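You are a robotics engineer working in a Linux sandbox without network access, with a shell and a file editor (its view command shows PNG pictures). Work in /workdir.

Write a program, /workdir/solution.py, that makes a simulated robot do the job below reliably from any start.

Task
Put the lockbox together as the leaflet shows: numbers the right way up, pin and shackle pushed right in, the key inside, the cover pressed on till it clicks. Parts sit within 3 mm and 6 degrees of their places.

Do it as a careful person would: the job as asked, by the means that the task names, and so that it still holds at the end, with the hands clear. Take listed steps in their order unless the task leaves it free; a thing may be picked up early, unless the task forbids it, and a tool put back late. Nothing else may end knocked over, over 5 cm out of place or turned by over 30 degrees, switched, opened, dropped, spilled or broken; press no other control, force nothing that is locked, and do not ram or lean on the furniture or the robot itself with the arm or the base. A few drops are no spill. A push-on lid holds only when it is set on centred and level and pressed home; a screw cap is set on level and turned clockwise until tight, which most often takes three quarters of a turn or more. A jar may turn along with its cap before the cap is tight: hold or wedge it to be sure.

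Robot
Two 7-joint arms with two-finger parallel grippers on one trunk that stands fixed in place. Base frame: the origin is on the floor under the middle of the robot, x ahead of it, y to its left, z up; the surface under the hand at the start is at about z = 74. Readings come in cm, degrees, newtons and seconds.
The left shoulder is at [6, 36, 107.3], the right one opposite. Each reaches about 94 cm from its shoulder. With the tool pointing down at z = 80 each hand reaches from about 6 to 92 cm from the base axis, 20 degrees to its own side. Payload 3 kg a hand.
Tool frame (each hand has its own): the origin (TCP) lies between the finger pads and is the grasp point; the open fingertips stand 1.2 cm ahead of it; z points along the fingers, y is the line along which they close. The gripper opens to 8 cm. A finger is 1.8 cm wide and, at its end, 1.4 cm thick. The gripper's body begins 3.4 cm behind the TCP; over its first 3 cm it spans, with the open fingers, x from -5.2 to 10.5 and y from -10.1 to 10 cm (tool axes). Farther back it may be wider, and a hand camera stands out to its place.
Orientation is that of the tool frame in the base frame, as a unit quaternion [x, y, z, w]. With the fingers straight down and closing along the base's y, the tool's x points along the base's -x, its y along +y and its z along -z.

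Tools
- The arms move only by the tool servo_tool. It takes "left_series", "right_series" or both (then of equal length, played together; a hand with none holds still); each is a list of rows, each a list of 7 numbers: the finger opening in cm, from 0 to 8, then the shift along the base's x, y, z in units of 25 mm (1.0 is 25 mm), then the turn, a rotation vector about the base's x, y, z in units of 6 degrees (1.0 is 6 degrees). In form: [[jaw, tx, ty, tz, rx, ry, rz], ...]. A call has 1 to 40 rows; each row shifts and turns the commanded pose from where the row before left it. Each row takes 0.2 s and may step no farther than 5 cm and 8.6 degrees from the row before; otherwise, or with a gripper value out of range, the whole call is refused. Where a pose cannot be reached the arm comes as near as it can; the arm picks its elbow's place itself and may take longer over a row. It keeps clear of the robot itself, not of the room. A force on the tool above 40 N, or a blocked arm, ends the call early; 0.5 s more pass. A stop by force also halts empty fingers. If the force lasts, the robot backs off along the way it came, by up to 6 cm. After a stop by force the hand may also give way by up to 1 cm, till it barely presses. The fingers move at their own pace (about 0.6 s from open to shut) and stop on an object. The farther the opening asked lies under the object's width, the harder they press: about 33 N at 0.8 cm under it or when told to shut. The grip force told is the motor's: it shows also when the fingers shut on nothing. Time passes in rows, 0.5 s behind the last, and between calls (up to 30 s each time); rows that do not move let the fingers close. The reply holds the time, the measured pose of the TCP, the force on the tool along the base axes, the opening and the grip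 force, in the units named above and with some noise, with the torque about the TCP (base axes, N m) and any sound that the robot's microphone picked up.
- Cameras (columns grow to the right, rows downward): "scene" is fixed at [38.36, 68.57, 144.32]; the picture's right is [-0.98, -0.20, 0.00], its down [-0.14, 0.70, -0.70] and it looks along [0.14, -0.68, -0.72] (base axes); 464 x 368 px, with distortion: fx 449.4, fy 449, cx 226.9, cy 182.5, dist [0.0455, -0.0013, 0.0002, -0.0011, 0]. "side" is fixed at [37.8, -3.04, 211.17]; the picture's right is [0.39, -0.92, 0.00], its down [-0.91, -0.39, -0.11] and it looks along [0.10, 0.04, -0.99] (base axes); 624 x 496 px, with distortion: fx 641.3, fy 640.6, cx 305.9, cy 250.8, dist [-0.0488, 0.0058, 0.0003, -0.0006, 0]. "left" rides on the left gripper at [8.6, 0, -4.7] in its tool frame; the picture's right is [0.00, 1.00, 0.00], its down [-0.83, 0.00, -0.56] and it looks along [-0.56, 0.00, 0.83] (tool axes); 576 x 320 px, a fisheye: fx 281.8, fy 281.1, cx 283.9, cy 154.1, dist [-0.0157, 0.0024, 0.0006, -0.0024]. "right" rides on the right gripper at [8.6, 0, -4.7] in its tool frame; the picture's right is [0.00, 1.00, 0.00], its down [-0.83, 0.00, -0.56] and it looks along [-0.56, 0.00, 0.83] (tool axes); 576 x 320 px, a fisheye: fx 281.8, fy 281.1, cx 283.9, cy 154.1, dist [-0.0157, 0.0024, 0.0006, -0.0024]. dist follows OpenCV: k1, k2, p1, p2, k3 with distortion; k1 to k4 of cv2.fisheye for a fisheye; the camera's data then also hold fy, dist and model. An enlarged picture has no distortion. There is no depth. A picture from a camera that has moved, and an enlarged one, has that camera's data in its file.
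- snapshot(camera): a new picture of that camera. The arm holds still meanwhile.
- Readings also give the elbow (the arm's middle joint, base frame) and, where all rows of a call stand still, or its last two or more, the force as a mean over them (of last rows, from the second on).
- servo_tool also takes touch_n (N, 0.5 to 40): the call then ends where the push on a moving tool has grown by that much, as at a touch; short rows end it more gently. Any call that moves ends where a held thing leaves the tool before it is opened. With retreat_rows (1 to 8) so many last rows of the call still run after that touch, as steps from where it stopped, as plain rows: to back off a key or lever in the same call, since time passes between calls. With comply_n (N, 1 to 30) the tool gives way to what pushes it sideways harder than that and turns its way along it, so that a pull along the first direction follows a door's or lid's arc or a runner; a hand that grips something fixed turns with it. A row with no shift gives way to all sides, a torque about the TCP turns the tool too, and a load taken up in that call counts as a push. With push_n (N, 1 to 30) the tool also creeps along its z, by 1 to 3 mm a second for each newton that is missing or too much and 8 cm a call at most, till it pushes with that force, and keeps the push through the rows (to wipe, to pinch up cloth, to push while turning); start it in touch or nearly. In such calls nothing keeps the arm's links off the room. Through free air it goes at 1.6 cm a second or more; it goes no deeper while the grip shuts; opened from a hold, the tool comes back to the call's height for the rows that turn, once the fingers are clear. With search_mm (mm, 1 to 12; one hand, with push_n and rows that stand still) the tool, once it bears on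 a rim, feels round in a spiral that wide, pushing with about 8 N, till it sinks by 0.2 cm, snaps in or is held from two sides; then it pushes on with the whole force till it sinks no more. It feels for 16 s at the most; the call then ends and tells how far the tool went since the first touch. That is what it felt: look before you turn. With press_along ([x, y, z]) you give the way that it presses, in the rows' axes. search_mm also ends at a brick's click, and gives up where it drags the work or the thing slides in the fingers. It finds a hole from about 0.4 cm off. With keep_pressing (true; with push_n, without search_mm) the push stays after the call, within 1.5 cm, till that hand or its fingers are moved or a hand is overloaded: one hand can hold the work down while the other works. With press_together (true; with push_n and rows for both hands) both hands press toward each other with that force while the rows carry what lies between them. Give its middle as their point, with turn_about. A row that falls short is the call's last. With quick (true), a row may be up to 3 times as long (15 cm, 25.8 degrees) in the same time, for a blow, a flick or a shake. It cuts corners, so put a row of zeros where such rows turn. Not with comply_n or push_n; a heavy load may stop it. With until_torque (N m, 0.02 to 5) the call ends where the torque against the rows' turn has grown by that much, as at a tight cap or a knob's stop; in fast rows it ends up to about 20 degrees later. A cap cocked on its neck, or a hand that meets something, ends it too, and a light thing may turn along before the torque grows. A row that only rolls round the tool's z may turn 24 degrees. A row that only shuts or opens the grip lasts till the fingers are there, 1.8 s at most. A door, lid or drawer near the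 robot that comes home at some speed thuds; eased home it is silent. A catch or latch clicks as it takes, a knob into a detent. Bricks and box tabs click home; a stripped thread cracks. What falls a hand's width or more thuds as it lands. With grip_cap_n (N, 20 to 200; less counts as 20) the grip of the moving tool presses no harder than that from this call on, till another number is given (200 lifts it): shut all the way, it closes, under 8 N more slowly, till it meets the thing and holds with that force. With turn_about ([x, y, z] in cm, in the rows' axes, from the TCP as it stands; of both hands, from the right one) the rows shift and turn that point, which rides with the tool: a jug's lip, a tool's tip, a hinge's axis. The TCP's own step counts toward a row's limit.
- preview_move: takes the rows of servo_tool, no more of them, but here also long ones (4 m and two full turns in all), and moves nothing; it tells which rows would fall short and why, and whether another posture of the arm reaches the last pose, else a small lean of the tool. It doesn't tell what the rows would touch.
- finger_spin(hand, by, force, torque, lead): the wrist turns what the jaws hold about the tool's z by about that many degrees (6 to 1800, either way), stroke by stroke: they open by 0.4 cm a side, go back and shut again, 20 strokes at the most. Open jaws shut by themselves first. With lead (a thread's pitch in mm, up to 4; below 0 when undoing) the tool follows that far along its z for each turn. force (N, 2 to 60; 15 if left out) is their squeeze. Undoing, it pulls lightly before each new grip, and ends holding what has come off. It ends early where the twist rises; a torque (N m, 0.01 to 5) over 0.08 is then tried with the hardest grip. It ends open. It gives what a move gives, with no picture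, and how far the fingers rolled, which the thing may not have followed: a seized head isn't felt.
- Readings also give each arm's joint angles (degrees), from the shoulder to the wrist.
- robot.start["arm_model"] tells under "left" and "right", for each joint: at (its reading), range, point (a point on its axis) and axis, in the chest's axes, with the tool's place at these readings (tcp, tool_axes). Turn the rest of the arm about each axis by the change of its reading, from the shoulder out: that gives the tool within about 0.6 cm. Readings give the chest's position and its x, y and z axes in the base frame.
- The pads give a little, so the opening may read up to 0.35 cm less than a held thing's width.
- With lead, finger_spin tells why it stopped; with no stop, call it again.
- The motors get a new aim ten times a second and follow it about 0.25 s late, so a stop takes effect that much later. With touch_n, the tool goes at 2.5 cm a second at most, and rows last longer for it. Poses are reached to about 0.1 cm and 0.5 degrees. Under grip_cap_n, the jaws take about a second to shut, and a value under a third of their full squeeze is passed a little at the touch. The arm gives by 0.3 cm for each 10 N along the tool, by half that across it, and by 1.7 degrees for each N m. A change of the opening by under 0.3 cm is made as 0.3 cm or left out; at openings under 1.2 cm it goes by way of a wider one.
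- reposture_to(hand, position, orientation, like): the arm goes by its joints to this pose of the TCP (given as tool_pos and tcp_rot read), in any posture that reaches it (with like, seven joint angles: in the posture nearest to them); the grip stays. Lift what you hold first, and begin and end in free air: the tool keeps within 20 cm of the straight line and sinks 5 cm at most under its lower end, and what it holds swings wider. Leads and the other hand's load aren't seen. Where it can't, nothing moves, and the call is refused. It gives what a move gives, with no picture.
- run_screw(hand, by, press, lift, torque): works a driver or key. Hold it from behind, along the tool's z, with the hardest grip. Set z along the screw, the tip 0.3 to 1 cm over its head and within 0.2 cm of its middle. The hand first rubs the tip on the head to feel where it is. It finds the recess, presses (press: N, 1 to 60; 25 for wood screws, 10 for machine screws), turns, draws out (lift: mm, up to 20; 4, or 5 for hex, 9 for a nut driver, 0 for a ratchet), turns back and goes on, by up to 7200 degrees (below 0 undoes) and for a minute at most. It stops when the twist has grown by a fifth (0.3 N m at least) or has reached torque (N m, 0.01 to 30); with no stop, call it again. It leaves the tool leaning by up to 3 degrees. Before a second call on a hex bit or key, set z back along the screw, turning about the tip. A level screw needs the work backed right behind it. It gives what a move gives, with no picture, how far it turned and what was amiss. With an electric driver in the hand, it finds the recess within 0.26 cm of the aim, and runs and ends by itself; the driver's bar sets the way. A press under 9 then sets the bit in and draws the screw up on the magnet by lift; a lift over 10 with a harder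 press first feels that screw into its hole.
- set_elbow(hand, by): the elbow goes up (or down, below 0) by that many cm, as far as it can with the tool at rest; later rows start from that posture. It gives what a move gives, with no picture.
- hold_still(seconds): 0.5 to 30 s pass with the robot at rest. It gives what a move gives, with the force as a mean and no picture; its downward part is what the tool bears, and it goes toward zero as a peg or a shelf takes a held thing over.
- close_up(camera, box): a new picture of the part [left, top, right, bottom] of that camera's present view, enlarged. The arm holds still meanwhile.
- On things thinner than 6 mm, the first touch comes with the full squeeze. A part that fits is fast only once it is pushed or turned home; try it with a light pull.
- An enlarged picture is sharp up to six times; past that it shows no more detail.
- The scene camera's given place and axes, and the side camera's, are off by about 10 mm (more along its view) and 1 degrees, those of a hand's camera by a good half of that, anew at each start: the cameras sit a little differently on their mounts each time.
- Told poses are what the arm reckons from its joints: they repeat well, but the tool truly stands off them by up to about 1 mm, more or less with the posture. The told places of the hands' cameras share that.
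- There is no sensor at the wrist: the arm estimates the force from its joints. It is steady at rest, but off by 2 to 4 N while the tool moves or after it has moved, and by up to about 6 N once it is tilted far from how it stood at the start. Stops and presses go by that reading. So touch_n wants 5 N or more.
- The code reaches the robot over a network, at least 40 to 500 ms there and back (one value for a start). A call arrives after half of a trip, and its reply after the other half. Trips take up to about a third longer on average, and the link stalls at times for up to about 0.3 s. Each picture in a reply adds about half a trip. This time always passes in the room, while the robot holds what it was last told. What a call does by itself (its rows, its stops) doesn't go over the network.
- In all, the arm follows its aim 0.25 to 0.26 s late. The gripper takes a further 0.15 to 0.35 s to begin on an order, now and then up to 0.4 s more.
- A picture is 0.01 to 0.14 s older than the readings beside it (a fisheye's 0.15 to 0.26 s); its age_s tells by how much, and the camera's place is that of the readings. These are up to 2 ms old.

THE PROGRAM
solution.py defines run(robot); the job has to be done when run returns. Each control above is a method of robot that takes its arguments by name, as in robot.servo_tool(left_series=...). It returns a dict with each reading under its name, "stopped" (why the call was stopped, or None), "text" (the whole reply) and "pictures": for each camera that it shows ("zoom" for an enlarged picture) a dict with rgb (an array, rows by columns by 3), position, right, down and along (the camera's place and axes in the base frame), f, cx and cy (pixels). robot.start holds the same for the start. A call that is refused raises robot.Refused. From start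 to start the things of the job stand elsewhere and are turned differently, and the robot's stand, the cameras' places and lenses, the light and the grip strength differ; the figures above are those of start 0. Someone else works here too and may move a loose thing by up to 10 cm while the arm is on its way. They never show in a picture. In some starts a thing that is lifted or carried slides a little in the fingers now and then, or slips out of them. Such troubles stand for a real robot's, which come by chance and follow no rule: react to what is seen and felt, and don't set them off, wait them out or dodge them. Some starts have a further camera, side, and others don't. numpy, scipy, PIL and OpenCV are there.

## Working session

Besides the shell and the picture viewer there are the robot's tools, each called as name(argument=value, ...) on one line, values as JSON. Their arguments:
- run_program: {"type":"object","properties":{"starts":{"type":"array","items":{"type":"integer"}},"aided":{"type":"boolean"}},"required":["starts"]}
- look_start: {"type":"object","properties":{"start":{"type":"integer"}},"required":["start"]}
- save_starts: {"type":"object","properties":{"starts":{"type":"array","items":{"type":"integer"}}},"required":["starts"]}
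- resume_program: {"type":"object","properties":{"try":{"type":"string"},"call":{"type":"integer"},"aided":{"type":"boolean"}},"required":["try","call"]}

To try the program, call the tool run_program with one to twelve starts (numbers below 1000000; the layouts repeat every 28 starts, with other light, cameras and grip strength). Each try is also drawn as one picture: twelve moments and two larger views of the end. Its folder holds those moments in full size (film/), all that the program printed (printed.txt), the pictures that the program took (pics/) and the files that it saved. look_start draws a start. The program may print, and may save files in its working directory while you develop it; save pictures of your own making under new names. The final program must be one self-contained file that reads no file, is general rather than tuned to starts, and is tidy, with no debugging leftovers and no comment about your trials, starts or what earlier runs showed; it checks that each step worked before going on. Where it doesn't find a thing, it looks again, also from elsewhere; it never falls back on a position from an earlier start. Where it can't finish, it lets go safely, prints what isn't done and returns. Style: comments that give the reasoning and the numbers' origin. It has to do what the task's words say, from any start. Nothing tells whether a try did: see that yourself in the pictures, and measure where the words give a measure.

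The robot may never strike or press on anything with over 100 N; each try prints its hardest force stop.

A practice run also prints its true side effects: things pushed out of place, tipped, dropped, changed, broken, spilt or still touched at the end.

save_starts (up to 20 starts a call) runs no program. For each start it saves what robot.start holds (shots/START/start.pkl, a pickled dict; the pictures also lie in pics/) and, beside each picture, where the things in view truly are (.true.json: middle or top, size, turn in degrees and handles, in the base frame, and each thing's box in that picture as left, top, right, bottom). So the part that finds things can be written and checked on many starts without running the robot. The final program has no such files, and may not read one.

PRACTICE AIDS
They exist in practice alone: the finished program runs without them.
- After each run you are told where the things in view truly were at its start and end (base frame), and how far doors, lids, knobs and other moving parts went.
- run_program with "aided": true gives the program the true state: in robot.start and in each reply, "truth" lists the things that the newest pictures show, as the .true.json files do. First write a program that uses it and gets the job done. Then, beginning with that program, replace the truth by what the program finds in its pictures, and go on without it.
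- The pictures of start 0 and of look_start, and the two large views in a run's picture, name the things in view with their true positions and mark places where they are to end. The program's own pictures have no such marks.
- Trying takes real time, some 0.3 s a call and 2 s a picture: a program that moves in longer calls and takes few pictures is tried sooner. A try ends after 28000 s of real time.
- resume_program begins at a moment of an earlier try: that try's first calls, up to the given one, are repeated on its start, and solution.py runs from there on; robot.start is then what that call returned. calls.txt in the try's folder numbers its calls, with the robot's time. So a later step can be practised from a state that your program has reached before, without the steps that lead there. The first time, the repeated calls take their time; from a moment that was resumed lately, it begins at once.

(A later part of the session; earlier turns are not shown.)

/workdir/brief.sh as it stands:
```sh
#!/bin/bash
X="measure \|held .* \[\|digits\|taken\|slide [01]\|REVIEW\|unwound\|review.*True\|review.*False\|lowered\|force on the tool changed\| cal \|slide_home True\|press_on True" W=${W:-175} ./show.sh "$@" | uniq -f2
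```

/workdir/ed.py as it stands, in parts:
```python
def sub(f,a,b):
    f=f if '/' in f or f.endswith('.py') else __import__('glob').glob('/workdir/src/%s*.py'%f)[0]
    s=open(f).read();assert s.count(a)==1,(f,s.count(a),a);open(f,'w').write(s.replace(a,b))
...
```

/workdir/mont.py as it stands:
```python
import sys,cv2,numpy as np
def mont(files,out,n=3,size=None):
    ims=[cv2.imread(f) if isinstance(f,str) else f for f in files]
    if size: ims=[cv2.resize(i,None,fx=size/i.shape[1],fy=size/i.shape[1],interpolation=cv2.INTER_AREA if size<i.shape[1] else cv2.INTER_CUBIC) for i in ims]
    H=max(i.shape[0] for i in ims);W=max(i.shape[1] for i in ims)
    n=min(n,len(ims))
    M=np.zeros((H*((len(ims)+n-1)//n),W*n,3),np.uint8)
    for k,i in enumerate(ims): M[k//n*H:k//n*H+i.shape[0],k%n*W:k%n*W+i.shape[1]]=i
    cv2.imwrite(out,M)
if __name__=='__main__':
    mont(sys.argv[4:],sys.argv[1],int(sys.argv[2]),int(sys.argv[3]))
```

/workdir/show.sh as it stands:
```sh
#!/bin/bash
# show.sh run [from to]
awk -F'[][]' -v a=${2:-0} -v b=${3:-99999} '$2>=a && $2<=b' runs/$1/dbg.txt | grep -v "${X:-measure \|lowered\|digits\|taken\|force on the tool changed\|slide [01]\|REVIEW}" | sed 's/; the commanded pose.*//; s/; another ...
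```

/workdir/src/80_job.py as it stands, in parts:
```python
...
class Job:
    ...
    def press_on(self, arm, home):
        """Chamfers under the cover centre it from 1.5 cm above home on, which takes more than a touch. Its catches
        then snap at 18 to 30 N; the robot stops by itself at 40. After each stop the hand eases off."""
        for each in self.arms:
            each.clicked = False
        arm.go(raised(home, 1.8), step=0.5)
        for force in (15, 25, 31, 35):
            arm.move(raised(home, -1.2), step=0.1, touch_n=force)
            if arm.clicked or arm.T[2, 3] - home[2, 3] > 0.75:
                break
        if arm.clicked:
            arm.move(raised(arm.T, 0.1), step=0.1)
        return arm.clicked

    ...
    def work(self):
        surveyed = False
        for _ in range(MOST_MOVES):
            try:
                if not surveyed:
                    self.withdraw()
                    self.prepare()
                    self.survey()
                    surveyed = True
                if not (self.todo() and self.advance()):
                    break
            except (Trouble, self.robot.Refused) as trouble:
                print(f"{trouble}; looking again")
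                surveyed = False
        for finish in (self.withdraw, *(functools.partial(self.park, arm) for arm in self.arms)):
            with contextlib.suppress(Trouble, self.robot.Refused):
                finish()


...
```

```bash
cd /workdir; X=zzz W=200 ./show.sh 075_start260 494 520; grep -l "press_on False" runs/0[4-7]*/dbg.txt | while read f; do echo $f; grep "press_on" $f | cut -c1-100; done; for f in runs/0[67]*/dbg.txt; do grep -B6 "press_on True" $f | grep -c " stop " ; done | sort | uniq -c; sed -n 463,470p runs/075_start260/calls.txt | cut -c1-200
```

```text
[494] 764s   measure case 0.98 [ 0.02  0.   -0.02 -0.05]
[500] 772s    stop stopped in row 24 (left hand): the force on the tool changed by as much as was asked; the  []
[501] 777s    stop stopped in row 13 (left hand): the force on the tool changed by as much as was asked; the  ['heard: snap']
[502] 782s   press_on True [ 0.04 -0.04  0.05] [-0.7  1.5 -5.3]
[510] 796s   measure cover 0.98 [-0.09  0.02  0.02  0.24  0.08  0.14]
[510] 796s   review cover True [-0.09  0.02  0.02  0.24  0.08  0.14]
[510] 796s REVIEW done: 7
[514] 803s !! the lockbox is together
[514] 803s real 480s pics 106
runs/041_start2/dbg.txt
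[957] 1401s   press_on False [ 0.05 -0.06  0.9 ] [ 0.2  0.1 -1.2]
[971] 1424s   press_on True [-0.   -0.01  0.04] [ 4.5 -1.1 -6.7]
runs/043_start50/dbg.txt
[597] 897s   press_on False [-0.01 -0.04  0.25] [0.1 1.9 0.2]
[613] 924s   press_on False [ 0.01 -0.06  0.76] [0.2 1.  2.4]
[631] 952s   press_on True [0.02 0.   0.06] [ 0.2 -2.4 -2.6]
runs/063_start221/dbg.txt
[473] 708s   press_on False [-0.01 -0.    0.21] [-0.8  2.8 -0.7]
[492] 741s   press_on False [-0.06 -0.01  0.53] [-2.2  0.8  2.8]
[506] 764s   press_on True [ 0.02 -0.03  0.11] [ 1.2  1.1 -3.1]
runs/075_start260/dbg.txt
[468] 724s   press_on False [ 0.07 -0.1   0.39] [-1.2 -0.6 -1.1]
[487] 757s   press_on False [-0.06  0.06  0.36] [ 0.7  3.6 -3.4]
[502] 782s   press_on True [ 0.04 -0.04  0.05] [-0.7  1.5 -5.3]
     10 0
     57 2
      2 3
463 708.2 s servo_tool
464 709.3 s servo_tool
465 714.1 s servo_tool
466 717.1 s servo_tool
467 720.4 s servo_tool
468 724.2 s servo_tool
469 726.1 s servo_tool
470 727.2 s servo_tool
```

```bash
cd /workdir; python3 - <<'E'
from ed import *
sub('80','for force in (15, 25, 31, 35):','for force in (15, 25, 32):')
sub('80','''            except (Trouble, self.robot.Refused) as trouble:
''','''            # numpy raises a ValueError where a picture leaves it nothing to work with.
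            except (Trouble, self.robot.Refused, ValueError) as trouble:
''')
E
./build.sh dbg.py; cat src/50_find.py
```

```text
2332 solution.py


# ---------------------------------------------------------------------------
# Finding and measuring the parts
# ---------------------------------------------------------------------------

# How far a pixel differs from the table in a channel, in logarithms. Each limit lies about midway
# between the material and its nearest rival: shadow, the table, wood, and wood again.
TINTS = {"dark": ("slate", -0.42), "wood": ("steel", 0.22), "brass": ("brass", -0.48), "red": ("red", -0.5)}


@dataclass(frozen=True, eq=False)
class Rest:
    """A way for a part to lie, and how to look for it."""
    part: Part
    lift: np.ndarray  # its pose over the spot of the table under its origin; None if that may be any
    tint: str
    anchor: tuple  # this point of the part lies...
    near: float  # ...within so many cm of the tint (if negative: so far inside it)
    step: float  # between the places that are tried
    turn: float  # between the yaws that are tried; no edge is then missed by much over half a step
    propped: bool = False  # on a piece of wood
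    guise: Part = None  # what is seen of the part from afar, if not its outline


CASE_STANDING = Rest(CASE, shift(0, 0, 3.82), "dark", (0, 0, 0), -2.0, 0.5, 5)
COVER_LYING = Rest(COVER, shift(0, 0, 1.5), "dark", (0, 0, 0.35), -1.4, 0.6, 6, guise=DARK_COVER)
COVER_ON_BLOCK = replace(COVER_LYING, lift=shift(0, 0, 2.0), propped=True)
WHEEL_STANDING = Rest(WHEEL, shift(0, 0, 1.55), "dark", (0, 0, 0), 1.0, 0.25, 12)
WHEEL_FLAT = Rest(WHEEL, shift(0, 0, 0.6) @ turn(Y, -90), "dark", (0.6, 0, 0), -0.9, 0.2, 360)
PIN_LYING = Rest(PIN, shift(0, 0, 0.43) @ turn(Y, -3.3), "brass", (3.8, 0, 0), 0.3, 0.25, 3)
PIN_IN_GROOVE = replace(PIN_LYING, lift=shift(0, 0, 1.5), propped=True)
SHACKLE_LYING = Rest(SHACKLE, shift(0, 0, 0.39), "gleam", (LEG, -1, 0), 0.1, 0.25, 4, guise=GLEAM)
SHACKLE_DULL = Rest(SHACKLE, SHACKLE_LYING.lift, "shade", (LEG, -1, 0), 0.3, 0.35, 5, guise=SHADE)
SHACKLE_ON_BLOCK = Rest(SHACKLE, shift(0, 0, 2.2), "wood", (0, -1, -0.4), -1.0, 0.3, 5, propped=True,
                        guise=replace(STEEL, edges=leg_edges))
SHACKLE_ON_EDGE = Rest(SHACKLE, shift(0, 0, 1.5), "wood", (0, 3.75, 0), -0.1, 0.3, 8, propped=True,
                       guise=replace(STEEL, edges=bow_edges))
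KEY_LYING = Rest(KEY, shift(0, 0, 0.5), "red", (-1.56, 0, 0.4), -0.5, 0.2, 8)

# In the order of search: what is found first is not mistaken for something else later.
RESTS = {COVER: [COVER_ON_BLOCK], KEY: [KEY_LYING], PIN: [PIN_LYING, PIN_IN_GROOVE],
         SHACKLE: [SHACKLE_LYING, SHACKLE_DULL, SHACKLE_ON_BLOCK, SHACKLE_ON_EDGE],
         WHEEL: [WHEEL_STANDING, WHEEL_FLAT]}
ON_TABLE = {rest.part: rest for rest in
            (CASE_STANDING, WHEEL_STANDING, PIN_LYING, SHACKLE_LYING, KEY_LYING, COVER_LYING)}
ON_CASE = {part: replace(rest, lift=None) for part, rest in ON_TABLE.items()}
ON_WOOD = {part: replace(rest, propped=True) for part, rest in ON_CASE.items()}

FLAT = (1, 1, 0.03, 0.05, 0.05, 8)  # spreads for a part that may only slide and turn on a level face
LOOSE = (1, 1, 0.15, 1.5, 1.5, 8)  # and for one whose height and slope come from other pictures


def level_grid(xs, ys, z):
    return np.stack(np.broadcast_arrays(np.asarray(xs, float)[:, None], np.asarray(ys, float)[None], z), -1)


def silhouette(view, T, low, high, margin=0.0):
    """The pixels that a posed box covers."""
    mask = np.zeros(view.rgb.shape[:2], np.uint8)
    pixels = np.clip(view.project(corners(T, low, high, margin)), -5000, 5000)
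    return cv2.fillConvexPoly(mask, cv2.convexHull(pixels.astype(np.int32)), 1) > 0


def mounted(model, T):
    """A model as it is seen from a frame in which it has the pose T."""
    return lambda eye: placed(T, model(carry(inverse(T), eye)))


def sweep(part, view, T, yaws, offsets, blur, screens, pivot=(0, 0, 0)):
    """Poses and merits of the part, turned from T about an upright axis through its pivot, and slid."""
    poses, merit = [], []
    for yaw in yaws:
        turned = pose(carry(T, pivot)) @ turn(Z, yaw) @ pose(-carry(T, pivot)) @ T
        moves = np.tile(np.eye(4), (len(offsets), 1, 1))
        moves[:, :3, 3] = offsets @ turned[:3, :3]
        poses.append(turned @ moves)
        merit.append(merits(part.edges, turned, [view], moves, part.channel, blur, screens))
    return np.concatenate(poses), np.concatenate(merit)


def refine(part, T, view, spread, screens=(), frame=None, reach=0.25):
    """Fits a part that is known to about reach. The spreads hold in the given frame, by default its own."""
    frame = T if frame is None else frame
    model = mounted(part.edges, inverse(frame) @ T)
    found = fit(model, frame, [view], spread, part.channel, reach, screens)
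    found = fit(model, found.T, [view], spread, part.channel, 0.08, screens, prior=frame)
    return Fit(found.T @ inverse(frame) @ T, found.score)


def contrast(part, T, view, screens):
    """How strong the part's edges are in the picture, up to 1."""
    return merits(part.edges, T, [view], np.eye(4)[None], part.channel, 0.08, screens)[0]


def measure(part, T, view, radius, angle, screens=(), spread=FLAT):
    """A part that has slid up to radius cm and turned up to angle degrees from T."""
    # The case is large enough for its size in the picture to tell its height better than the table does.
    spread, fits = (1, 1, 0.2, *FLAT[3:]) if part is CASE else spread, []
    # The shackle's gleam is plainer than its outline, but in low sunlight it lies off the rod's middle.
    passes = [(SHINING, 0.15, 0.12), (SHACKLE, 0.1, 0.04)] if part is SHACKLE else [(part, 0.15, 0.12)]
    for guise, step, blur in passes:
        steps = np.arange(-radius, radius + 0.01, step)
        yaw_step = math.degrees(1.67 * step / np.linalg.norm(part.high[:2]))
        yaws = np.linspace(-angle, angle, 2 * math.ceil(angle / yaw_step) + 1)
        poses, merit = sweep(guise, view, T, yaws, level_grid(steps, steps, 0.0).reshape(-1, 3), blur, screens)
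        best = poses[merit.argmax()]
        fits.append(refine(part, best, view, spread, screens, pose(best[:3, 3]), 0.1 if part is SHACKLE else 0.25))
    return best_fit(fits)


def case_reversed(T, view, screens):
    """The case's best score the other way round. The wrong way round it still fits half of its edges."""
    return max(measure(CASE, T @ shift(0, y, 0) @ turn(Z, 180), view, 0.75, 3, screens).score
               for y in (-2.6, -1.3, 0, 1.3, 2.6))


def spot(part, T, views, moves, blur, screens):
    """The best of the poses T @ move. The shackle's gleam is thin, and bears less blur than an outline."""
    guises, blur = ((GLEAM, SHADE, STEEL), 0.6 * blur) if part is SHACKLE else ((part,), blur)
    merit = sum(merits(guise.edges, T, views, moves, guise.channel, blur, screens) for guise in guises)
    return Fit(T @ moves[merit.argmax()], merit.max())


def measure_tilted(part, T, views, screens=()):
    """A part that may lean on something, by up to about 30 degrees, and is known to within 1 cm."""
    step = min(10.0, math.degrees(0.4 / np.linalg.norm(part.high[:2])))  # its ends then move by about the blur
    roll, yaw, across = part not in (PIN, WHEEL), 28 if part is WHEEL else 2 * step, 0.6 if part is COVER else 0.9
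    coarse = grid((across, 0.3), (across, 0.3), (0.9, 0.3), (28 * roll, step), (26, 1.4 * step), (yaw, step))
    fine = grid((0.3, 0.15), (0.45, 0.15), (0.3, 0.15), (step * roll, step / 2), (step, step / 2), (step, step / 2))
    for moves, blur in ((coarse, 0.3), (fine, 0.12)):
        T = spot(part, T, views, moves, blur, screens).T
    spread = (1, 1, 1, 9 if roll else 0.01, 9, 9)
    if part is SHACKLE:
        T = fit(SHINING.edges, T, views, spread, part.channel, 0.25, screens).T
    return fit(part.edges, T, views, spread, part.channel, 0.25, screens)


def measure_cover(T, views, screens):
    """The wrong way round, 0.8 of its edges still fit, and 0.55 fit the open case: the letters have to show too."""
    T, score = measure_tilted(COVER, T, views, screens)
    return Fit(T, score * (0.5 + 0.5 * max(contrast(LETTERS, T, view, screens) for view in views)))


def measure_fallen(part, T, views, screens):
    """A part that seemed to lie on the table at T, but may be on a block, and 2.5 cm off for that.
    Of the shackle only the bow may have been seen, which doesn't tell where its legs point."""
    pivot, rough = pose(carry(T, (0, 1.5 * (part is SHACKLE), 0))), []
    moves = grid((2.4, 0.3), (2.4, 0.3), (0.3, 0.3), 0, 0, (12, 6))
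    for height, yaw in itertools.product((0.3, 1.2, 2.1), range(0, 360, 30) if part is SHACKLE else (0,)):
        own = turn(Z, yaw) @ inverse(pivot) @ T
        rough.append(spot(part, raised(pivot @ own, height), views, inverse(own) @ moves @ own, 0.35, screens))
    rough.sort(key=lambda found: -found.score)
    return best_fit(measure_tilted(part, start, views, screens) for start in (T, *(found.T for found in rough[:4])))


def measure_held(part, T, view, screens):
    """Between the pads a part can slide along the tool's x and z and turn about its y; the shackle's
    legs can also slide each by itself, while a wheel hardly turns. Of two like fits the smaller slide is believed."""
    held, roll = inverse(view.tool) @ T, part is SHACKLE

    def doubt(moves):
        return 0.1 * np.linalg.norm((moves - np.eye(4)) * (2, 2, 2, 1), axis=(-2, -1))

    moves = grid((0.8, 0.08), 0, (1, 0.1), (6 * roll, 2), (3 if part is WHEEL else 12, 1), 0)
    merit = merits(mounted(part.edges, held), view.tool, [view], moves, part.channel, 0.07, screens) - doubt(moves)
    fits = [refine(part, frame @ held, view, (0.2, 0.1, 0.2, 0.5 + 2 * roll, 2, 1.5), screens, frame)
            for frame in (view.tool, view.tool @ moves[merit.argmax()])]
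    return max(fits, key=lambda found: found.score - doubt(inverse(view.tool) @ found.T @ inverse(held)))


def measure_slide(T, view, way, distances, screens):
    """The case when it has gone one of these distances along a way, scored by the strength of its edges in view.
    That may be only the top of one wall, and in sunlight this is brighter than the shade beside it."""
    edges = functools.partial(case_edges, against=either_way)
    moves = np.array([pose(distance * way @ T[:3, :3]) for distance in distances])
    T, merit = search(edges, T, [view], moves, CASE.channel, 0.08, screens)
    return Fit(T, merit / max(view.holds(trace(edges, T, view, screens).pixels).mean(), 0.03))


class Overview:
    """A view from well above the table, with its pixels sorted by material."""

    def __init__(self, view, table):
        self.view, self.table = view, table
        self.hand = [(view.tool, *box) for box in finger_boxes(8.0)]
        self.usable = ~np.any([silhouette(view, *finger, 0.35) for finger in self.hand], 0)
        self.untaken = self.usable.copy()  # the pixels that no thing has been found in yet
        # Most of the work area is bare table, so the median there is the table's colour.
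        pixels = view.project(level_grid(range(36, 80), range(-40, 40), table))
        u, v = pixels[view.holds(pixels)].astype(int).T
        self.tints = {}
        for tint, (channel, limit) in TINTS.items():
            image = view.channel(channel)
            self.tints[tint] = (image - np.median(image[v, u])) / limit > 1
        self.tints["dark"] &= ~self.tints["wood"]
        # Lines that are brighter, or darker, than both their sides.
        for tint, kind, cm, limit in (("gleam", cv2.MORPH_TOPHAT, 0.8, 0.15), ("shade", cv2.MORPH_BLACKHAT, 1.8, 0.1)):
            width = 2 * round(cm / 2 * view.f / (view.eye[2] - table)) + 1
            lines = cv2.morphologyEx(view.channel("grey"), kind, np.ones((width, width))) > limit
            if tint == "shade":
                lines &= ~self.tints["wood"] & ~self.tints["dark"]
            labels, _ = ndimage.label(lines)
            self.tints[tint] = lines & (np.bincount(labels.ravel())[labels] > 0.4 * width ** 2)

    def at(self, mask, points):
        """A mask's values at points in the room; False outside the usable picture."""
        pixels = self.view.project(points)
        inside = self.view.holds(pixels)
        u, v = np.moveaxis(np.where(inside[..., None], np.rint(pixels), 0).astype(int), -1, 0)
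        return inside & (mask & self.usable)[v, u]

    def spots(self, rest):
        """Groups of places where a rest's anchor may be."""
        level = self.table + carry(rest.lift, rest.anchor)[2]
        near = rest.near * self.view.f / (self.view.eye[2] - level)
        tint = self.tints[rest.tint] & self.untaken
        mask = (ndimage.distance_transform_edt(~tint) <= abs(near)) & tint.any()
        if near < 0:
            # Windows, letters and the shackle's legs leave holes in a tint, and it may go on behind the fingers.
            tint = cv2.morphologyEx(np.uint8(tint), cv2.MORPH_CLOSE, np.ones((2 * int(-0.6 * near) + 1,) * 2))
            mask &= ndimage.distance_transform_edt(ndimage.binary_fill_holes(tint) | ~self.usable) > -near
        labels, count = ndimage.label(mask)
        for label in range(1, count + 1):
            places = self.view.on_level(np.argwhere(labels == label)[:, ::-1], level)
            places = places[unit(self.view.eye - places)[:, 2] > 0.7]  # seen within 45 degrees of the vertical
            places = np.unique(np.rint(places[:, :2] / rest.step), axis=0) * rest.step
            if len(places):
                yield np.c_[places, np.full(len(places), level)]

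    def candidates(self, rest):
        """Fits of a part, scored by how strong and how complete its edges are."""
        part = rest.guise or rest.part
        for places in self.spots(rest):
            middle = places.mean(0)
            poses, merit = sweep(part, self.view, pose(middle - carry(rest.lift, rest.anchor)) @ rest.lift,
                                 np.arange(0, 180 if rest is WHEEL_STANDING else 360, rest.turn), places - middle,
                                 0.7 * rest.step, self.hand, rest.anchor)
            # Wheels may stand close together, in one group, and the case's compartments look alike.
            for _ in range(3 if part in (WHEEL, CASE) else 1):
                if merit.max() > 0.2:
                    T = poses[merit.argmax()]
                    # Blurred, the case looks much the same either way round.
                    for yaw in (0, 180) if part is CASE else (0,):
                        found = refine(part, T @ turn(Z, yaw), self.view, FLAT, self.hand, pose(T[:3, 3]))
                        yield Fit(found.T, contrast(part, found.T, self.view, self.hand) * (0.5 + 0.5 * found.score))
                    merit[np.linalg.norm(poses[:, :3, 3] - T[:3, 3], axis=1) < 1.5] = -1


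def find_leaflet(view, table):
    """It faces the robot from the far side of the work area."""
    T = shift(82, 0, table) @ turn(Z, -90)
    rough = search(LEAFLET.edges, T, [view], grid((32, 1), (22, 1), 0, 0, 0, (24, 4)), blur=0.8)
    return search(LEAFLET.edges, rough.T, [view], grid((1.2, 0.3), (1.2, 0.3), 0, 0, 0, (4, 1)), blur=0.3)


def find_near_edge(view, table):
    """The table's edge on the robot's side, as a pose whose x points onto the table."""
    T = shift(28, view.eye[1], table)
    moves = grid((16, 0.25), 0, 0, 0, 0, (10, 1))
    merit = merits(lambda eye: line((0, -22, 0), (0, 22, 0), -X, 0.5), T, [view], moves, blur=0.3)
    # The robot's own base has straight edges too, but they lie nearer.
    clear = merit > 0.5 * merit.max()
    farthest = clear & (moves[:, 0, 3] > moves[clear, 0, 3].max() - 2)
    return T @ moves[np.where(farthest, merit, -1).argmax()]


# The digits 0 to 9 as one stroke each, in hundredths of a cm to the right and down from their middles.
DIGITS = (((-11, -27), (11, -27), (11, 27), (-11, 27), (-11, -27)),
          ((-7, -20), (3, -27), (3, 28)),
          ((-11, -16), (-11, -27), (11, -27), (11, -10), (-11, 17), (-11, 27), (11, 27)),
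          ((-11, -16), (-11, -27), (11, -27), (11, -2), (0, -2), (11, -2), (11, 27), (-11, 27), (-11, 15)),
          ((6, 27), (6, -27), (-12, 13), (12, 13)),
          ((11, -27), (-9, -27), (-11, -4), (11, -7), (11, 27), (-11, 27), (-11, 16)),
          ((-11, -5), (11, -5), (11, 27), (-11, 27), (-11, -27), (11, -27), (11, -19)),
          ((-11, -27), (11, -27), (-4, 27)),
          ((11, -2), (11, -27), (-11, -27), (-11, -2), (11, -2), (11, 27), (-11, 27), (-11, -2)),
          ((11, 5), (-11, 5), (-11, -27), (11, -27), (11, 27), (-11, 27), (-11, 19)))


def digit_strip():
    """The ink on a wheel's band (10 cm round), with a row for each degree."""
    canvas = np.zeros((1000, 58), np.uint8)
    strokes = [np.int32(stroke) + (29, 50 + 100 * digit) for digit, stroke in enumerate(DIGITS)]
    cv2.polylines(canvas, strokes, False, 255, 10)
    return cv2.GaussianBlur(cv2.resize(np.float32(canvas), (21, 360), interpolation=cv2.INTER_AREA), (0, 0), 1.0)


def digits_upright(view, W):
    """Above 0 if the digits of the wheel at W stand upright toward its y; the size tells how clearly."""
    eye = carry(inverse(W), view.eye)
    angle = math.atan2(-eye[1], eye[2]) + np.radians(np.arange(-66, 67))[:, None]
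    x = np.radians(np.arange(-13, 14)) * 1.595
    band = np.stack(np.broadcast_arrays(x, -1.595 * np.sin(angle), 1.595 * np.cos(angle)), -1)
    grey = np.nan_to_num(view.sample(view.channel("grey"), view.project(carry(W, band))))
    # Each row is compared with its own white, as the band darkens round the wheel.
    ink = np.float32(1 - np.exp(grey - grey.max(1, keepdims=True)))
    strip = np.tile(digit_strip(), (2, 1))
    misfits = [1 - max(cv2.matchTemplate(strip, seen[:, k:k + 21].copy(), cv2.TM_CCOEFF_NORMED).max()
                       for k in range(7)) for seen in (ink, ink[::-1, ::-1])]
    return math.log(misfits[1] / misfits[0])
```

run_program(starts=[265,266,267,268,269,270])

```text
start 265: the program ran to its end; ended at 1434 s after 1005 calls; force stops 0; side effects: none; picture: runs/076_start265/film.png
truly, at the start (base frame, cm): lockbox case middle [68.3, -3.0, 75.9], turned -90.0 degrees; number wheel middle [58.7, -12.7, 75.5], turned 133.0 degrees; number wheel middle [57.0, -2.3, 75.5], turned 152.0 degrees; number wheel middle [56.2, -7.4, 75.5], turned 60.0 degrees; axle pin middle [53.6, -36.8, 74.5], turned -8.0 degrees; steel shackle middle [77.2, -21.5, 76.2], turned -75.0 degrees; door key middle [49.9, 0.3, 74.5], turned -60.0 degrees; lockbox cover middle [53.0, 20.0, 76.5], turned -108.0 degrees; cover rest block middle [53.0, 20.0, 75.2], turned -108.0 degrees; wheel holder middle [56.0, -25.0, 74.8], turned -90.0 degrees; leaflet middle [94.2, 0.5, 87.3], turned -92.0 degrees; shackle block middle [76.0, -21.8, 74.9], turned -75.0 degrees
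truly, at the end (base frame, cm): lockbox case middle [39.9, 1.8, 75.9], turned 0.0 degrees; number wheel middle [41.7, 2.0, 76.9], turned 0.0 degrees; number wheel middle [39.9, 2.0, 76.9], turned 0.0 degrees; number wheel middle [38.1, 2.0, 76.9], turned 0.0 degrees; axle pin middle [40.8, 2.0, 76.9], turned 0.0 degrees; steel shackle middle [39.9, 10.2, 76.0], turned 0.0 degrees; door key middle [39.9, -3.4, 76.5], turned 0.0 degrees; lockbox cover middle [39.9, 1.8, 77.9], turned 1.0 degrees; wheel holder middle [56.0, -25.0, 74.8], turned -90.0 degrees; cover rest block middle [53.0, 20.0, 75.2], turned -108.0 degrees
the right hand has lost what it held; looking again
the right hand has lost what it held; looking again
the right hand has lost what it held; looking again
the right hand has lost what it held; looking again
the right hand has lost what it held; looking again
the left hand has lost what it held; looking again
the lockbox is together

start 266: the program ran to its end; ended at 2613 s after 1649 calls; force stops 0; side effects: none; picture: runs/076_start266/film.png
truly, at the start (base frame, cm): lockbox case middle [71.4, 4.9, 75.9], turned -110.0 degrees; number wheel middle [85.4, 8.1, 75.5], turned 78.0 degrees; number wheel middle [55.1, 7.1, 75.5], turned -100.0 degrees; number wheel middle [78.4, -27.1, 75.5], turned 180.0 degrees; axle pin middle [57.5, -19.7, 74.5], turned -125.0 degrees; steel shackle middle [84.7, -13.0, 76.2], turned -97.0 degrees; door key middle [67.3, 19.8, 74.5], turned -35.0 degrees; lockbox cover middle [81.0, 26.0, 76.4], turned -125.0 degrees; wheel holder middle [71.0, -15.0, 74.8], turned -90.0 degrees; shackle block middle [83.4, -12.9, 74.9], turned -97.0 degrees; cover rest block middle [84.0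, 20.0, 75.2], turned -108.0 degrees
truly, at the end (base frame, cm): lockbox case middle [55.9, 0.1, 75.9], turned 25.0 degrees; number wheel middle [57.4, 1.0, 76.8], turned 25.0 degrees; number wheel middle [54.1, -0.5, 76.8], turned 25.0 degrees; number wheel middle [55.8, 0.2, 76.8], turned 25.0 degrees; axle pin middle [56.6, 0.5, 76.9], turned 25.0 degrees; steel shackle middle [82.9, -5.2, 74.4], turned -73.0 degrees; door key middle [67.3, 19.8, 74.5], turned -35.0 degrees; lockbox cover middle [52.2, 35.9, 75.2], turned 71.0 degrees
the left hand has lost what it held; looking again
the right hand has lost what it held; looking again
there is no way to get at the shackle; looking again
there is no way to get at the shackle; looking again
there is no way to get at the shackle; looking again
the shackle isn't where it was seen; looking again
there is no way to get at the shackle; looking again
the shackle isn't where it was seen; looking again
there is no way to get at the shackle; looking again
there is no way to get at the shackle; looking again
there is no way to get at the shackle; looking again
the shackle is nowhere that a hand could take it
not done: shackle, key, cover

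start 267: the program ran to its end; ended at 723 s after 395 calls; force stops 0; side effects: none; picture: runs/076_start267/film.png
truly, at the start (base frame, cm): lockbox case middle [44.2, -6.4, 75.9], turned -151.0 degrees; number wheel middle [79.3, -3.7, 75.5], turned -167.0 degrees; number wheel middle [66.6, 7.4, 75.5], turned -121.0 degrees; number wheel middle [65.7, -7.7, 75.5], turned 153.0 degrees; axle pin middle [45.8, -25.4, 74.5], turned -137.0 degrees; steel shackle middle [77.1, -20.9, 76.2], turned -96.0 degrees; door key middle [52.7, 11.8, 74.5], turned -135.0 degrees; lockbox cover middle [59.3, 23.7, 76.4], turned 65.0 degrees; wheel holder middle [61.0, -20.0, 74.8], turned -90.0 degrees; cover rest block middle [55.3, 26.2, 75.2], turned -111.0 degrees; shackle block middle [75.7, -20.7, 74.9], turned -96.0 degrees; leaflet middle [97.3, 3.6, 87.3], turned -95.0 degrees
truly, at the end (base frame, cm): lockbox case middle [44.0, -6.0, 75.9], turned -151.0 degrees; number wheel middle [42.6, -7.1, 76.8], turned -151.0 degrees; number wheel middle [44.1, -6.2, 76.9], turned -151.0 degrees; number wheel middle [45.7, -5.3, 76.9], turned -151.0 degrees; axle pin middle [43.4, -6.7, 76.9], turned -151.0 degrees; steel shackle middle [48.1, -13.4, 76.0], turned -151.0 degrees; door key middle [41.5, -1.5, 76.5], turned -151.0 degrees; lockbox cover middle [44.0, -6.0, 77.9], turned -151.0 degrees; cover rest block middle [55.2, 26.2, 75.2], turned -111.0 degrees
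the lockbox is together

start 268: the program ran to its end; ended at 647 s after 403 calls; force stops 0; side effects: none; picture: runs/076_start268/film.png
truly, at the start (base frame, cm): lockbox case middle [71.7, 7.7, 75.9], turned 170.0 degrees; number wheel middle [55.6, 5.4, 75.5], turned 96.0 degrees; number wheel middle [61.7, 2.3, 75.5], turned 159.0 degrees; number wheel middle [53.6, -13.6, 75.5], turned -17.0 degrees; axle pin middle [57.8, -29.9, 74.5], turned 33.0 degrees; steel shackle middle [80.9, -19.5, 76.2], turned -105.0 degrees; door key middle [61.9, 8.8, 74.5], turned 147.0 degrees; lockbox cover middle [70.2, 31.7, 76.3], turned 155.0 degrees; wheel holder middle [66.0, -15.0, 74.8], turned -90.0 degrees; cover rest block middle [69.7, 26.3, 75.2], turned -107.0 degrees; shackle block middle [79.6, -19.1, 74.9], turned -105.0 degrees
truly, at the end (base frame, cm): lockbox case middle [43.7, -0.2, 75.9], turned -56.0 degrees; number wheel middle [43.9, 0.0, 76.8], turned -56.0 degrees; number wheel middle [44.9, -1.6, 76.9], turned -56.0 degrees; number wheel middle [42.8, 1.5, 76.9], turned -56.0 degrees; axle pin middle [44.4, -0.7, 76.9], turned -56.0 degrees; steel shackle middle [50.6, 4.6, 76.0], turned -56.0 degrees; door key middle [39.6, -3.0, 76.5], turned -55.0 degrees; lockbox cover middle [43.7, -0.2, 77.9], turned -56.0 degrees
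the lockbox is together

start 269: the program ran to its end; ended at 1234 s after 762 calls; force stops 0; side effects: none; picture: runs/076_start269/film.png
truly, at the start (base frame, cm): lockbox case middle [55.7, 7.9, 75.9], turned -32.0 degrees; number wheel middle [74.4, 19.6, 75.5], turned -84.0 degrees; number wheel middle [76.8, -18.9, 75.5], turned -24.0 degrees; number wheel middle [58.4, -28.6, 75.5], turned -159.0 degrees; axle pin middle [31.4, -19.5, 74.5], turned 37.0 degrees; steel shackle middle [70.6, -7.5, 76.2], turned -110.0 degrees; door key middle [43.9, 16.0, 74.5], turned 110.0 degrees; lockbox cover middle [57.7, 37.5, 76.1], turned 178.0 degrees; wheel holder middle [56.0, -15.0, 74.8], turned -90.0 degrees; cover rest block middle [53.6, 31.7, 75.2], turned -96.0 degrees; leaflet middle [91.8, 16.6, 87.3], turned -82.0 degrees; shackle block middle [69.3, -7.1, 74.9], turned -110.0 degrees
truly, at the end (base frame, cm): lockbox case middle [44.2, 0.0, 75.9], turned 104.0 degrees; number wheel middle [43.6, 1.7, 76.8], turned 104.0 degrees; number wheel middle [44.0, -0.1, 76.8], turned 104.0 degrees; number wheel middle [44.4, -1.8, 76.9], turned 104.0 degrees; axle pin middle [43.7, 0.8, 76.9], turned 104.0 degrees; steel shackle middle [36.0, -2.0, 76.0], turned 104.0 degrees; door key middle [49.1, 1.3, 76.5], turned 104.0 degrees; lockbox cover middle [44.2, 0.0, 77.9], turned 104.0 degrees; cover rest block middle [53.6, 31.7, 75.2], turned -96.0 degrees
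the shackle has slid far in the fingers; looking again
the right hand has lost what it held; looking again
the left hand has lost what it held; looking again
the lockbox is together

start 270: the program ran to its end; ended at 1547 s after 950 calls; force stops 0; side effects: none; picture: runs/076_start270/film.png
truly, at the start (base frame, cm): lockbox case middle [72.9, 0.3, 75.9], turned 79.0 degrees; number wheel middle [51.4, 4.9, 75.5], turned 132.0 degrees; number wheel middle [74.4, -21.5, 75.5], turned -106.0 degrees; number wheel middle [53.3, -1.4, 75.5], turned 142.0 degrees; axle pin middle [66.1, -33.2, 74.5], turned 98.0 degrees; steel shackle middle [78.5, -13.3, 76.2], turned -91.0 degrees; door key middle [58.1, 6.9, 74.5], turned -11.0 degrees; lockbox cover middle [75.9, 20.0, 76.0], turned -47.0 degrees; cover rest block middle [73.9, 28.9, 75.2], turned -117.0 degrees; wheel holder middle [66.0, -15.0, 74.8], turned -90.0 degrees; shackle block middle [77.2, -13.2, 74.9], turned -91.0 degrees
truly, at the end (base frame, cm): lockbox case middle [43.9, -2.3, 75.9], turned 17.0 degrees; number wheel middle [42.1, -2.6, 76.8], turned 17.0 degrees; number wheel middle [45.5, -1.6, 76.9], turned 17.0 degrees; number wheel middle [43.8, -2.1, 76.8], turned 17.0 degrees; axle pin middle [44.6, -1.8, 76.9], turned 17.0 degrees; steel shackle middle [41.5, 5.8, 76.0], turned 17.0 degrees; door key middle [45.4, -7.3, 76.5], turned 16.0 degrees; lockbox cover middle [43.9, -2.3, 77.9], turned 17.0 degrees
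the case isn't where it was seen; looking again
the right hand has lost what it held; looking again
the right hand has lost what it held; looking again
the shackle has slid far in the fingers; looking again
the left hand has lost what it held; looking again
the lockbox is together
```

```bash
cd /workdir; W=230 ./brief.sh 076_start266 | grep "PLAN\|!!\|SURVEY\|FALLEN\|left the" | sed 's/wheel([^)]*)//g' | cut -c1-190; ls runs/076_start266 | grep "fallen\|map\|shackle" | tr '\n' ' '
```

```text
[76] 113s SURVEY case(71.4 4.8 -110) cover(80.9 26.0 -124) key(67.2 19.8 -34) pin(57.5 -19.8 -125) shackle(85.0 -13.1 -97)   
[76] 113s PLAN wheel 1 : case at [71.4  4.8] -110, left arm, cost 2.4 (grip 0 lean 0) -> [44.  0.] -155
[100] 177s PLAN wheel 1 : wheel at [55.1  7. ] 80, left arm, cost 0.1 (grip 0 lean 0) 
[105] 184s PLAN wheel 1 : wheel at [55.1  7.1] -99, left arm, cost 0.1 (grip 0 lean 0) 
[133] 228s PLAN wheel 2 : wheel at [ 78.4 -27.1] 1, right arm, cost 0.4 (grip 0 lean 0) 
[142] 245s PLAN wheel 2 : wheel at [ 78.4 -27.2] 179, right arm, cost 0.4 (grip 0 lean 0) 
[177] 300s PLAN wheel 3 : wheel at [85.4  8. ] 80, left arm, cost 3.7 (grip 3 lean 24) -> [50.  8.] -24
[186] 322s PLAN wheel 3 : wheel at [85.4  8. ] 78, left arm, cost 3.7 (grip 3 lean 24) -> [50.  8.] -26
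[195] 336s !! the left hand has lost what it held; looking again
[279] 465s SURVEY case(43.9 0.0 -155) cover(80.8 26.0 -123) key(67.3 19.8 -35) pin(57.5 -19.7 -125) shackle(85.0 -13.1 -97) 
[279] 465s PLAN wheel 3 : wheel at [85.  8.] 78, left arm, cost 3.7 (grip 3 lean 24) -> [50.  6.] 18
[288] 500s PLAN wheel 3 : wheel at [85.2  8. ] 80, left arm, cost 3.7 (grip 3 lean 23) -> [50.  6.] 20
[305] 532s PLAN wheel 3 : wheel at [50.  6.] 20, left arm, cost 0.0 (grip 0 lean 0) 
[339] 581s PLAN pin : pin at [ 57.5 -19.7] -125, left arm, cost 0.5 (grip 0 lean 0) 
[384] 646s PLAN shackle : shackle at [ 85.  -13.1] -97, right arm, cost 3.2 (grip 2 lean 23) -> [ 58. -10.] 22
[402] 680s !! the right hand has lost what it held; looking again
[491] 815s SURVEY case(44.0 0.1 -155) cover(80.9 26.1 -124) key(67.2 19.8 -35) shackle(82.4 -8.0 -62)
[491] 815s PLAN shackle : none
[491] 815s !! there is no way to get at the shackle; looking again
[586] 960s SURVEY case(43.9 0.1 -155) cover(80.9 26.0 -124) key(67.3 19.7 -34) shackle(81.6 -8.2 -62)
[586] 960s PLAN shackle : none
[586] 960s !! there is no way to get at the shackle; looking again
[695] 1130s   FALLEN shackle 0.62 2 [79.37 -9.36 75.36] [-26.  -0.] off [-0.49 -0.05  0.97]
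[695] 1130s SURVEY case(55.8 0.1 24) cover(80.9 26.1 -124) key(67.3 19.8 -34) shackle(79.4 -9.4 115)
[695] 1130s PLAN shackle : shackle at [79.4 -9.4] 115, right arm, cost 2.4 (grip 0 lean 0) -> [80.37 -6.36] 115
[809] 1315s   FALLEN shackle 0.59 2 [79.94 -9.09 75.18] [-25.  -1.] off [0.18 0.3  0.79]
[809] 1315s SURVEY case(55.8 0.1 24) cover(80.9 26.0 -124) key(67.2 19.7 -34) shackle(79.9 -9.1 115)
[809] 1315s PLAN shackle : none
[809] 1315s !! there is no way to get at the shackle; looking again
[912] 1476s SURVEY case(55.8 0.1 24) cover(46.0 25.8 70) key(67.3 19.8 -34) shackle(84.9 -11.2 -61)
[912] 1476s PLAN shackle : shackle at [ 84.9 -11.2] -61, right arm, cost 2.8 (grip 2 lean 12) -> [46. -8.] 103
[916] 1482s !! the shackle isn't where it was seen; looking again
[1006] 1607s   FALLEN shackle 0.61 3 [79.94 -9.12 75.39] [-25.  -1.] off [0.52 0.4  1.  ]
[1006] 1607s SURVEY case(55.8 0.0 24) cover(46.0 25.9 70) key(67.3 19.7 -34) shackle(79.9 -9.1 116)
[1006] 1607s PLAN shackle : shackle at [79.9 -9.1] 116, right arm, cost 2.4 (grip 0 lean 0) -> [80.94 -6.12] 116
[1103] 1761s   FALLEN shackle 0.50 2 [79.99 -8.97 74.92] [-25. -10.] off [0.23 0.36 0.53]
[1103] 1761s SURVEY case(55.9 0.0 24) cover(46.0 25.9 71) key(67.3 19.7 -35) shackle(80.0 -9.0 107)
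[1103] 1761s PLAN shackle : none
[1103] 1761s !! there is no way to get at the shackle; looking again
[1210] 1931s   FALLEN shackle 0.35 2 [ 81.5  -12.93  75.99] [ 7. -0.] off [-0.58 -0.31  1.6 ]
[1210] 1931s !! the shackle isn't where it was seen; looking again
[1318] 2100s   FALLEN shackle 0.58 2 [80.11 -8.97 75.17] [-26.  -9.] off [-0.04  0.18  0.78]
[1318] 2100s SURVEY case(55.8 0.0 24) cover(46.0 25.9 70) key(67.3 19.8 -34) shackle(80.1 -9.0 108)
[1318] 2100s PLAN shackle : none
[1318] 2100s !! there is no way to get at the shackle; looking again
[1438] 2292s   FALLEN shackle 0.52 2 [80.   -9.01 75.1 ] [-26. -11.] off [0.29 0.4  0.71]
[1438] 2292s SURVEY case(55.8 0.0 24) cover(52.0 35.8 71) key(67.3 19.7 -35) shackle(80.0 -9.0 106)
[1438] 2292s PLAN shackle : shackle at [80. -9.] 106, right arm, cost 3.4 (grip 0 lean 0) -> [81.   -6.01] 106
[1549] 2466s SURVEY case(55.8 0.0 24) cover(52.1 35.9 71) key(67.3 19.8 -34) shackle(82.8 -5.1 -71)
[1549] 2466s PLAN shackle : none
[1549] 2466s !! there is no way to get at the shackle; looking again
[1645] 2602s SURVEY case(55.8 0.0 24) cover(52.1 35.9 71) key(67.3 19.8 -34) shackle(81.0 -5.8 109)
[1645] 2602s PLAN shackle : none
[1645] 2602s !! there is no way to get at the shackle; looking again
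[1645] 2602s !! the shackle is nowhere that a hand could take it
[1649] 2612s !! not done: shackle, key, cover
map076.png map1006.png map1103.png map1318.png map1438.png map1549.png map1645.png map279.png map491.png map586.png map695.png map809.png map912.png n1006_fallen.jpg n1103_fallen.jpg n1210_fallen.jpg n1318_fallen.jpg n1438_fallen.jpg n391_shackle.jpg n394_shackle.jpg n695_fallen.jpg n809_fallen.jpg n916_shackle.jpg 
```

View /workdir/runs/076_start266/film.png

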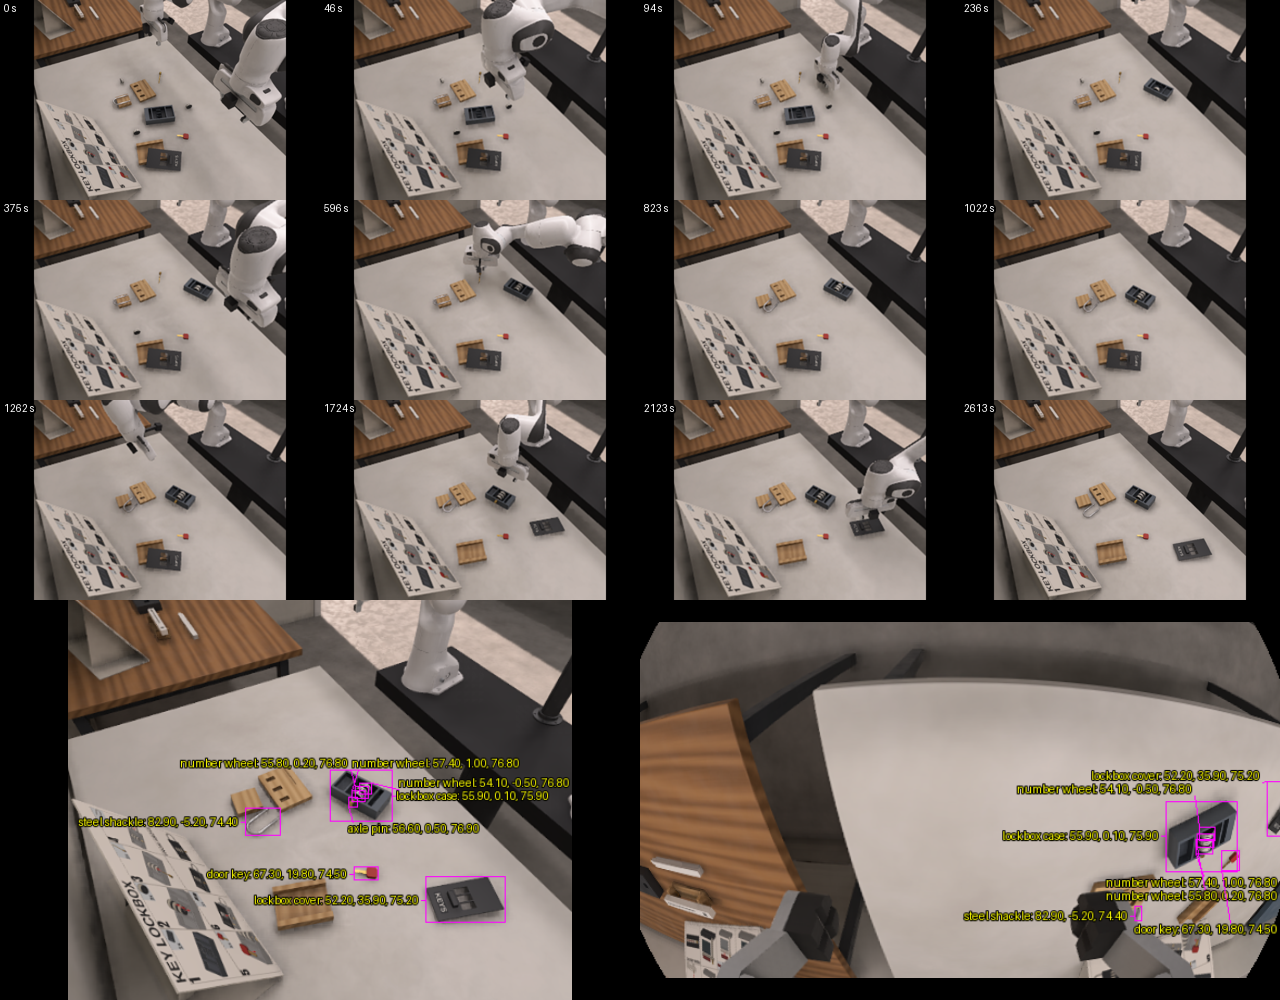

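```bash
cd /workdir/runs/076_start266; python3 ../../mont.py /workdir/v/m.png 3 420 n394_shackle.jpg n695_fallen.jpg n809_fallen.jpg n916_shackle.jpg n1103_fallen.jpg n1210_fallen.jpg n1438_fallen.jpg map491.png map1549.png; cd /workdir; cat rs.py t2.py | head -60
```

```text
from t2 import *
import types;SHOW='case cover key pin shackle wheel'
def rescene(run,call,start=None):
    """The scene of a logged survey, found anew."""
    L,view=logs(run);S=[e for e in L if e['kind']=='survey'];e=[e for e in S if e['call']==call][0]
    views=[view(*v) for v in e['views']];n=sorted(v[0] for v in e['views'])
    pk=json.load(open(sorted(glob.glob(f'runs/{run}/pics/*_zoom.json'),key=lambda f:int(f.split('/')[-1].split('_')[0]))[n[3]]))
    mount=e['views'][0][1][1];T=hand_pose((38,5,0),0,-20);T=raised(T,e['table']+38-(T@mount)[2,3])
    new=int(run[:3])>46;ahead=view(n[0 if new else 3]+1,(T,mount));lf=find_leaflet(ahead,e['table'])
    sc=Scene(views,lf.T if lf.score>.4 else None,find_near_edge(views[0 if new else 3],e['table']),e['table'])
    sc.find([CASE_STANDING],1,[]);done=[STEPS[k] for k in e['done']];todo=[s for s in STEPS if s not in done]
    for s in done: sc.add(Thing(s.part,None,s.at(sc.case.T)))
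    for part,rests in RESTS.items(): sc.find(rests,sum(s.part is part for s in todo)-len(sc.of(part)),[])
    st=pickle.load(open('shots/%d/start.pkl'%(int(run.split('start')[1])%28),'rb'))
    rb=types.SimpleNamespace(start=st);arms=[Arm(rb,'left'),Arm(rb,'right')]
    print(*['%s(%.1f %.1f %d)'%(t.part.name,*t.T[:2,3],yaw_of(t.T)) for t in sc.things if t.rest and t.part.name in SHOW])
    return sc,arms,todo,views
def desc(m):
    return 'none' if not m else '%s at %s %d, %s arm, cost %.1f (grip %d lean %d) %s'%(m.thing.part.name,m.thing.T[:2,3].round(1),yaw_of(m.thing.T),m.arm.name,m.cost,m.grip.cost,np.linalg.norm(lean_and_yaw(m.thing.T@m.grip.G)[0]),'' if m.place is None else '-> %s %d'%(m.place[:2,3],yaw_of(m.place)))
from dev import *
def logs(run):
    L=pickle.load(open(f'runs/{run}/log.pkl','rb'));P=sorted(glob.glob(f'runs/{run}/pics/*_zoom.json'),key=lambda f:int(f.split('/')[-1].split('_')[0]))
    P=P[len(P)-int(open(f'runs/{run}/dbg.txt').read().split()[-1]):]
    def view(no,corr):
        f=P[no-1];p=json.load(open(f));p['rgb']=cv2.imread(f[:-4]+'png')[:,:,::-1].copy();return View(p,*corr) if isinstance(corr,tuple) else oldview(p,corr)
    return L,view
```

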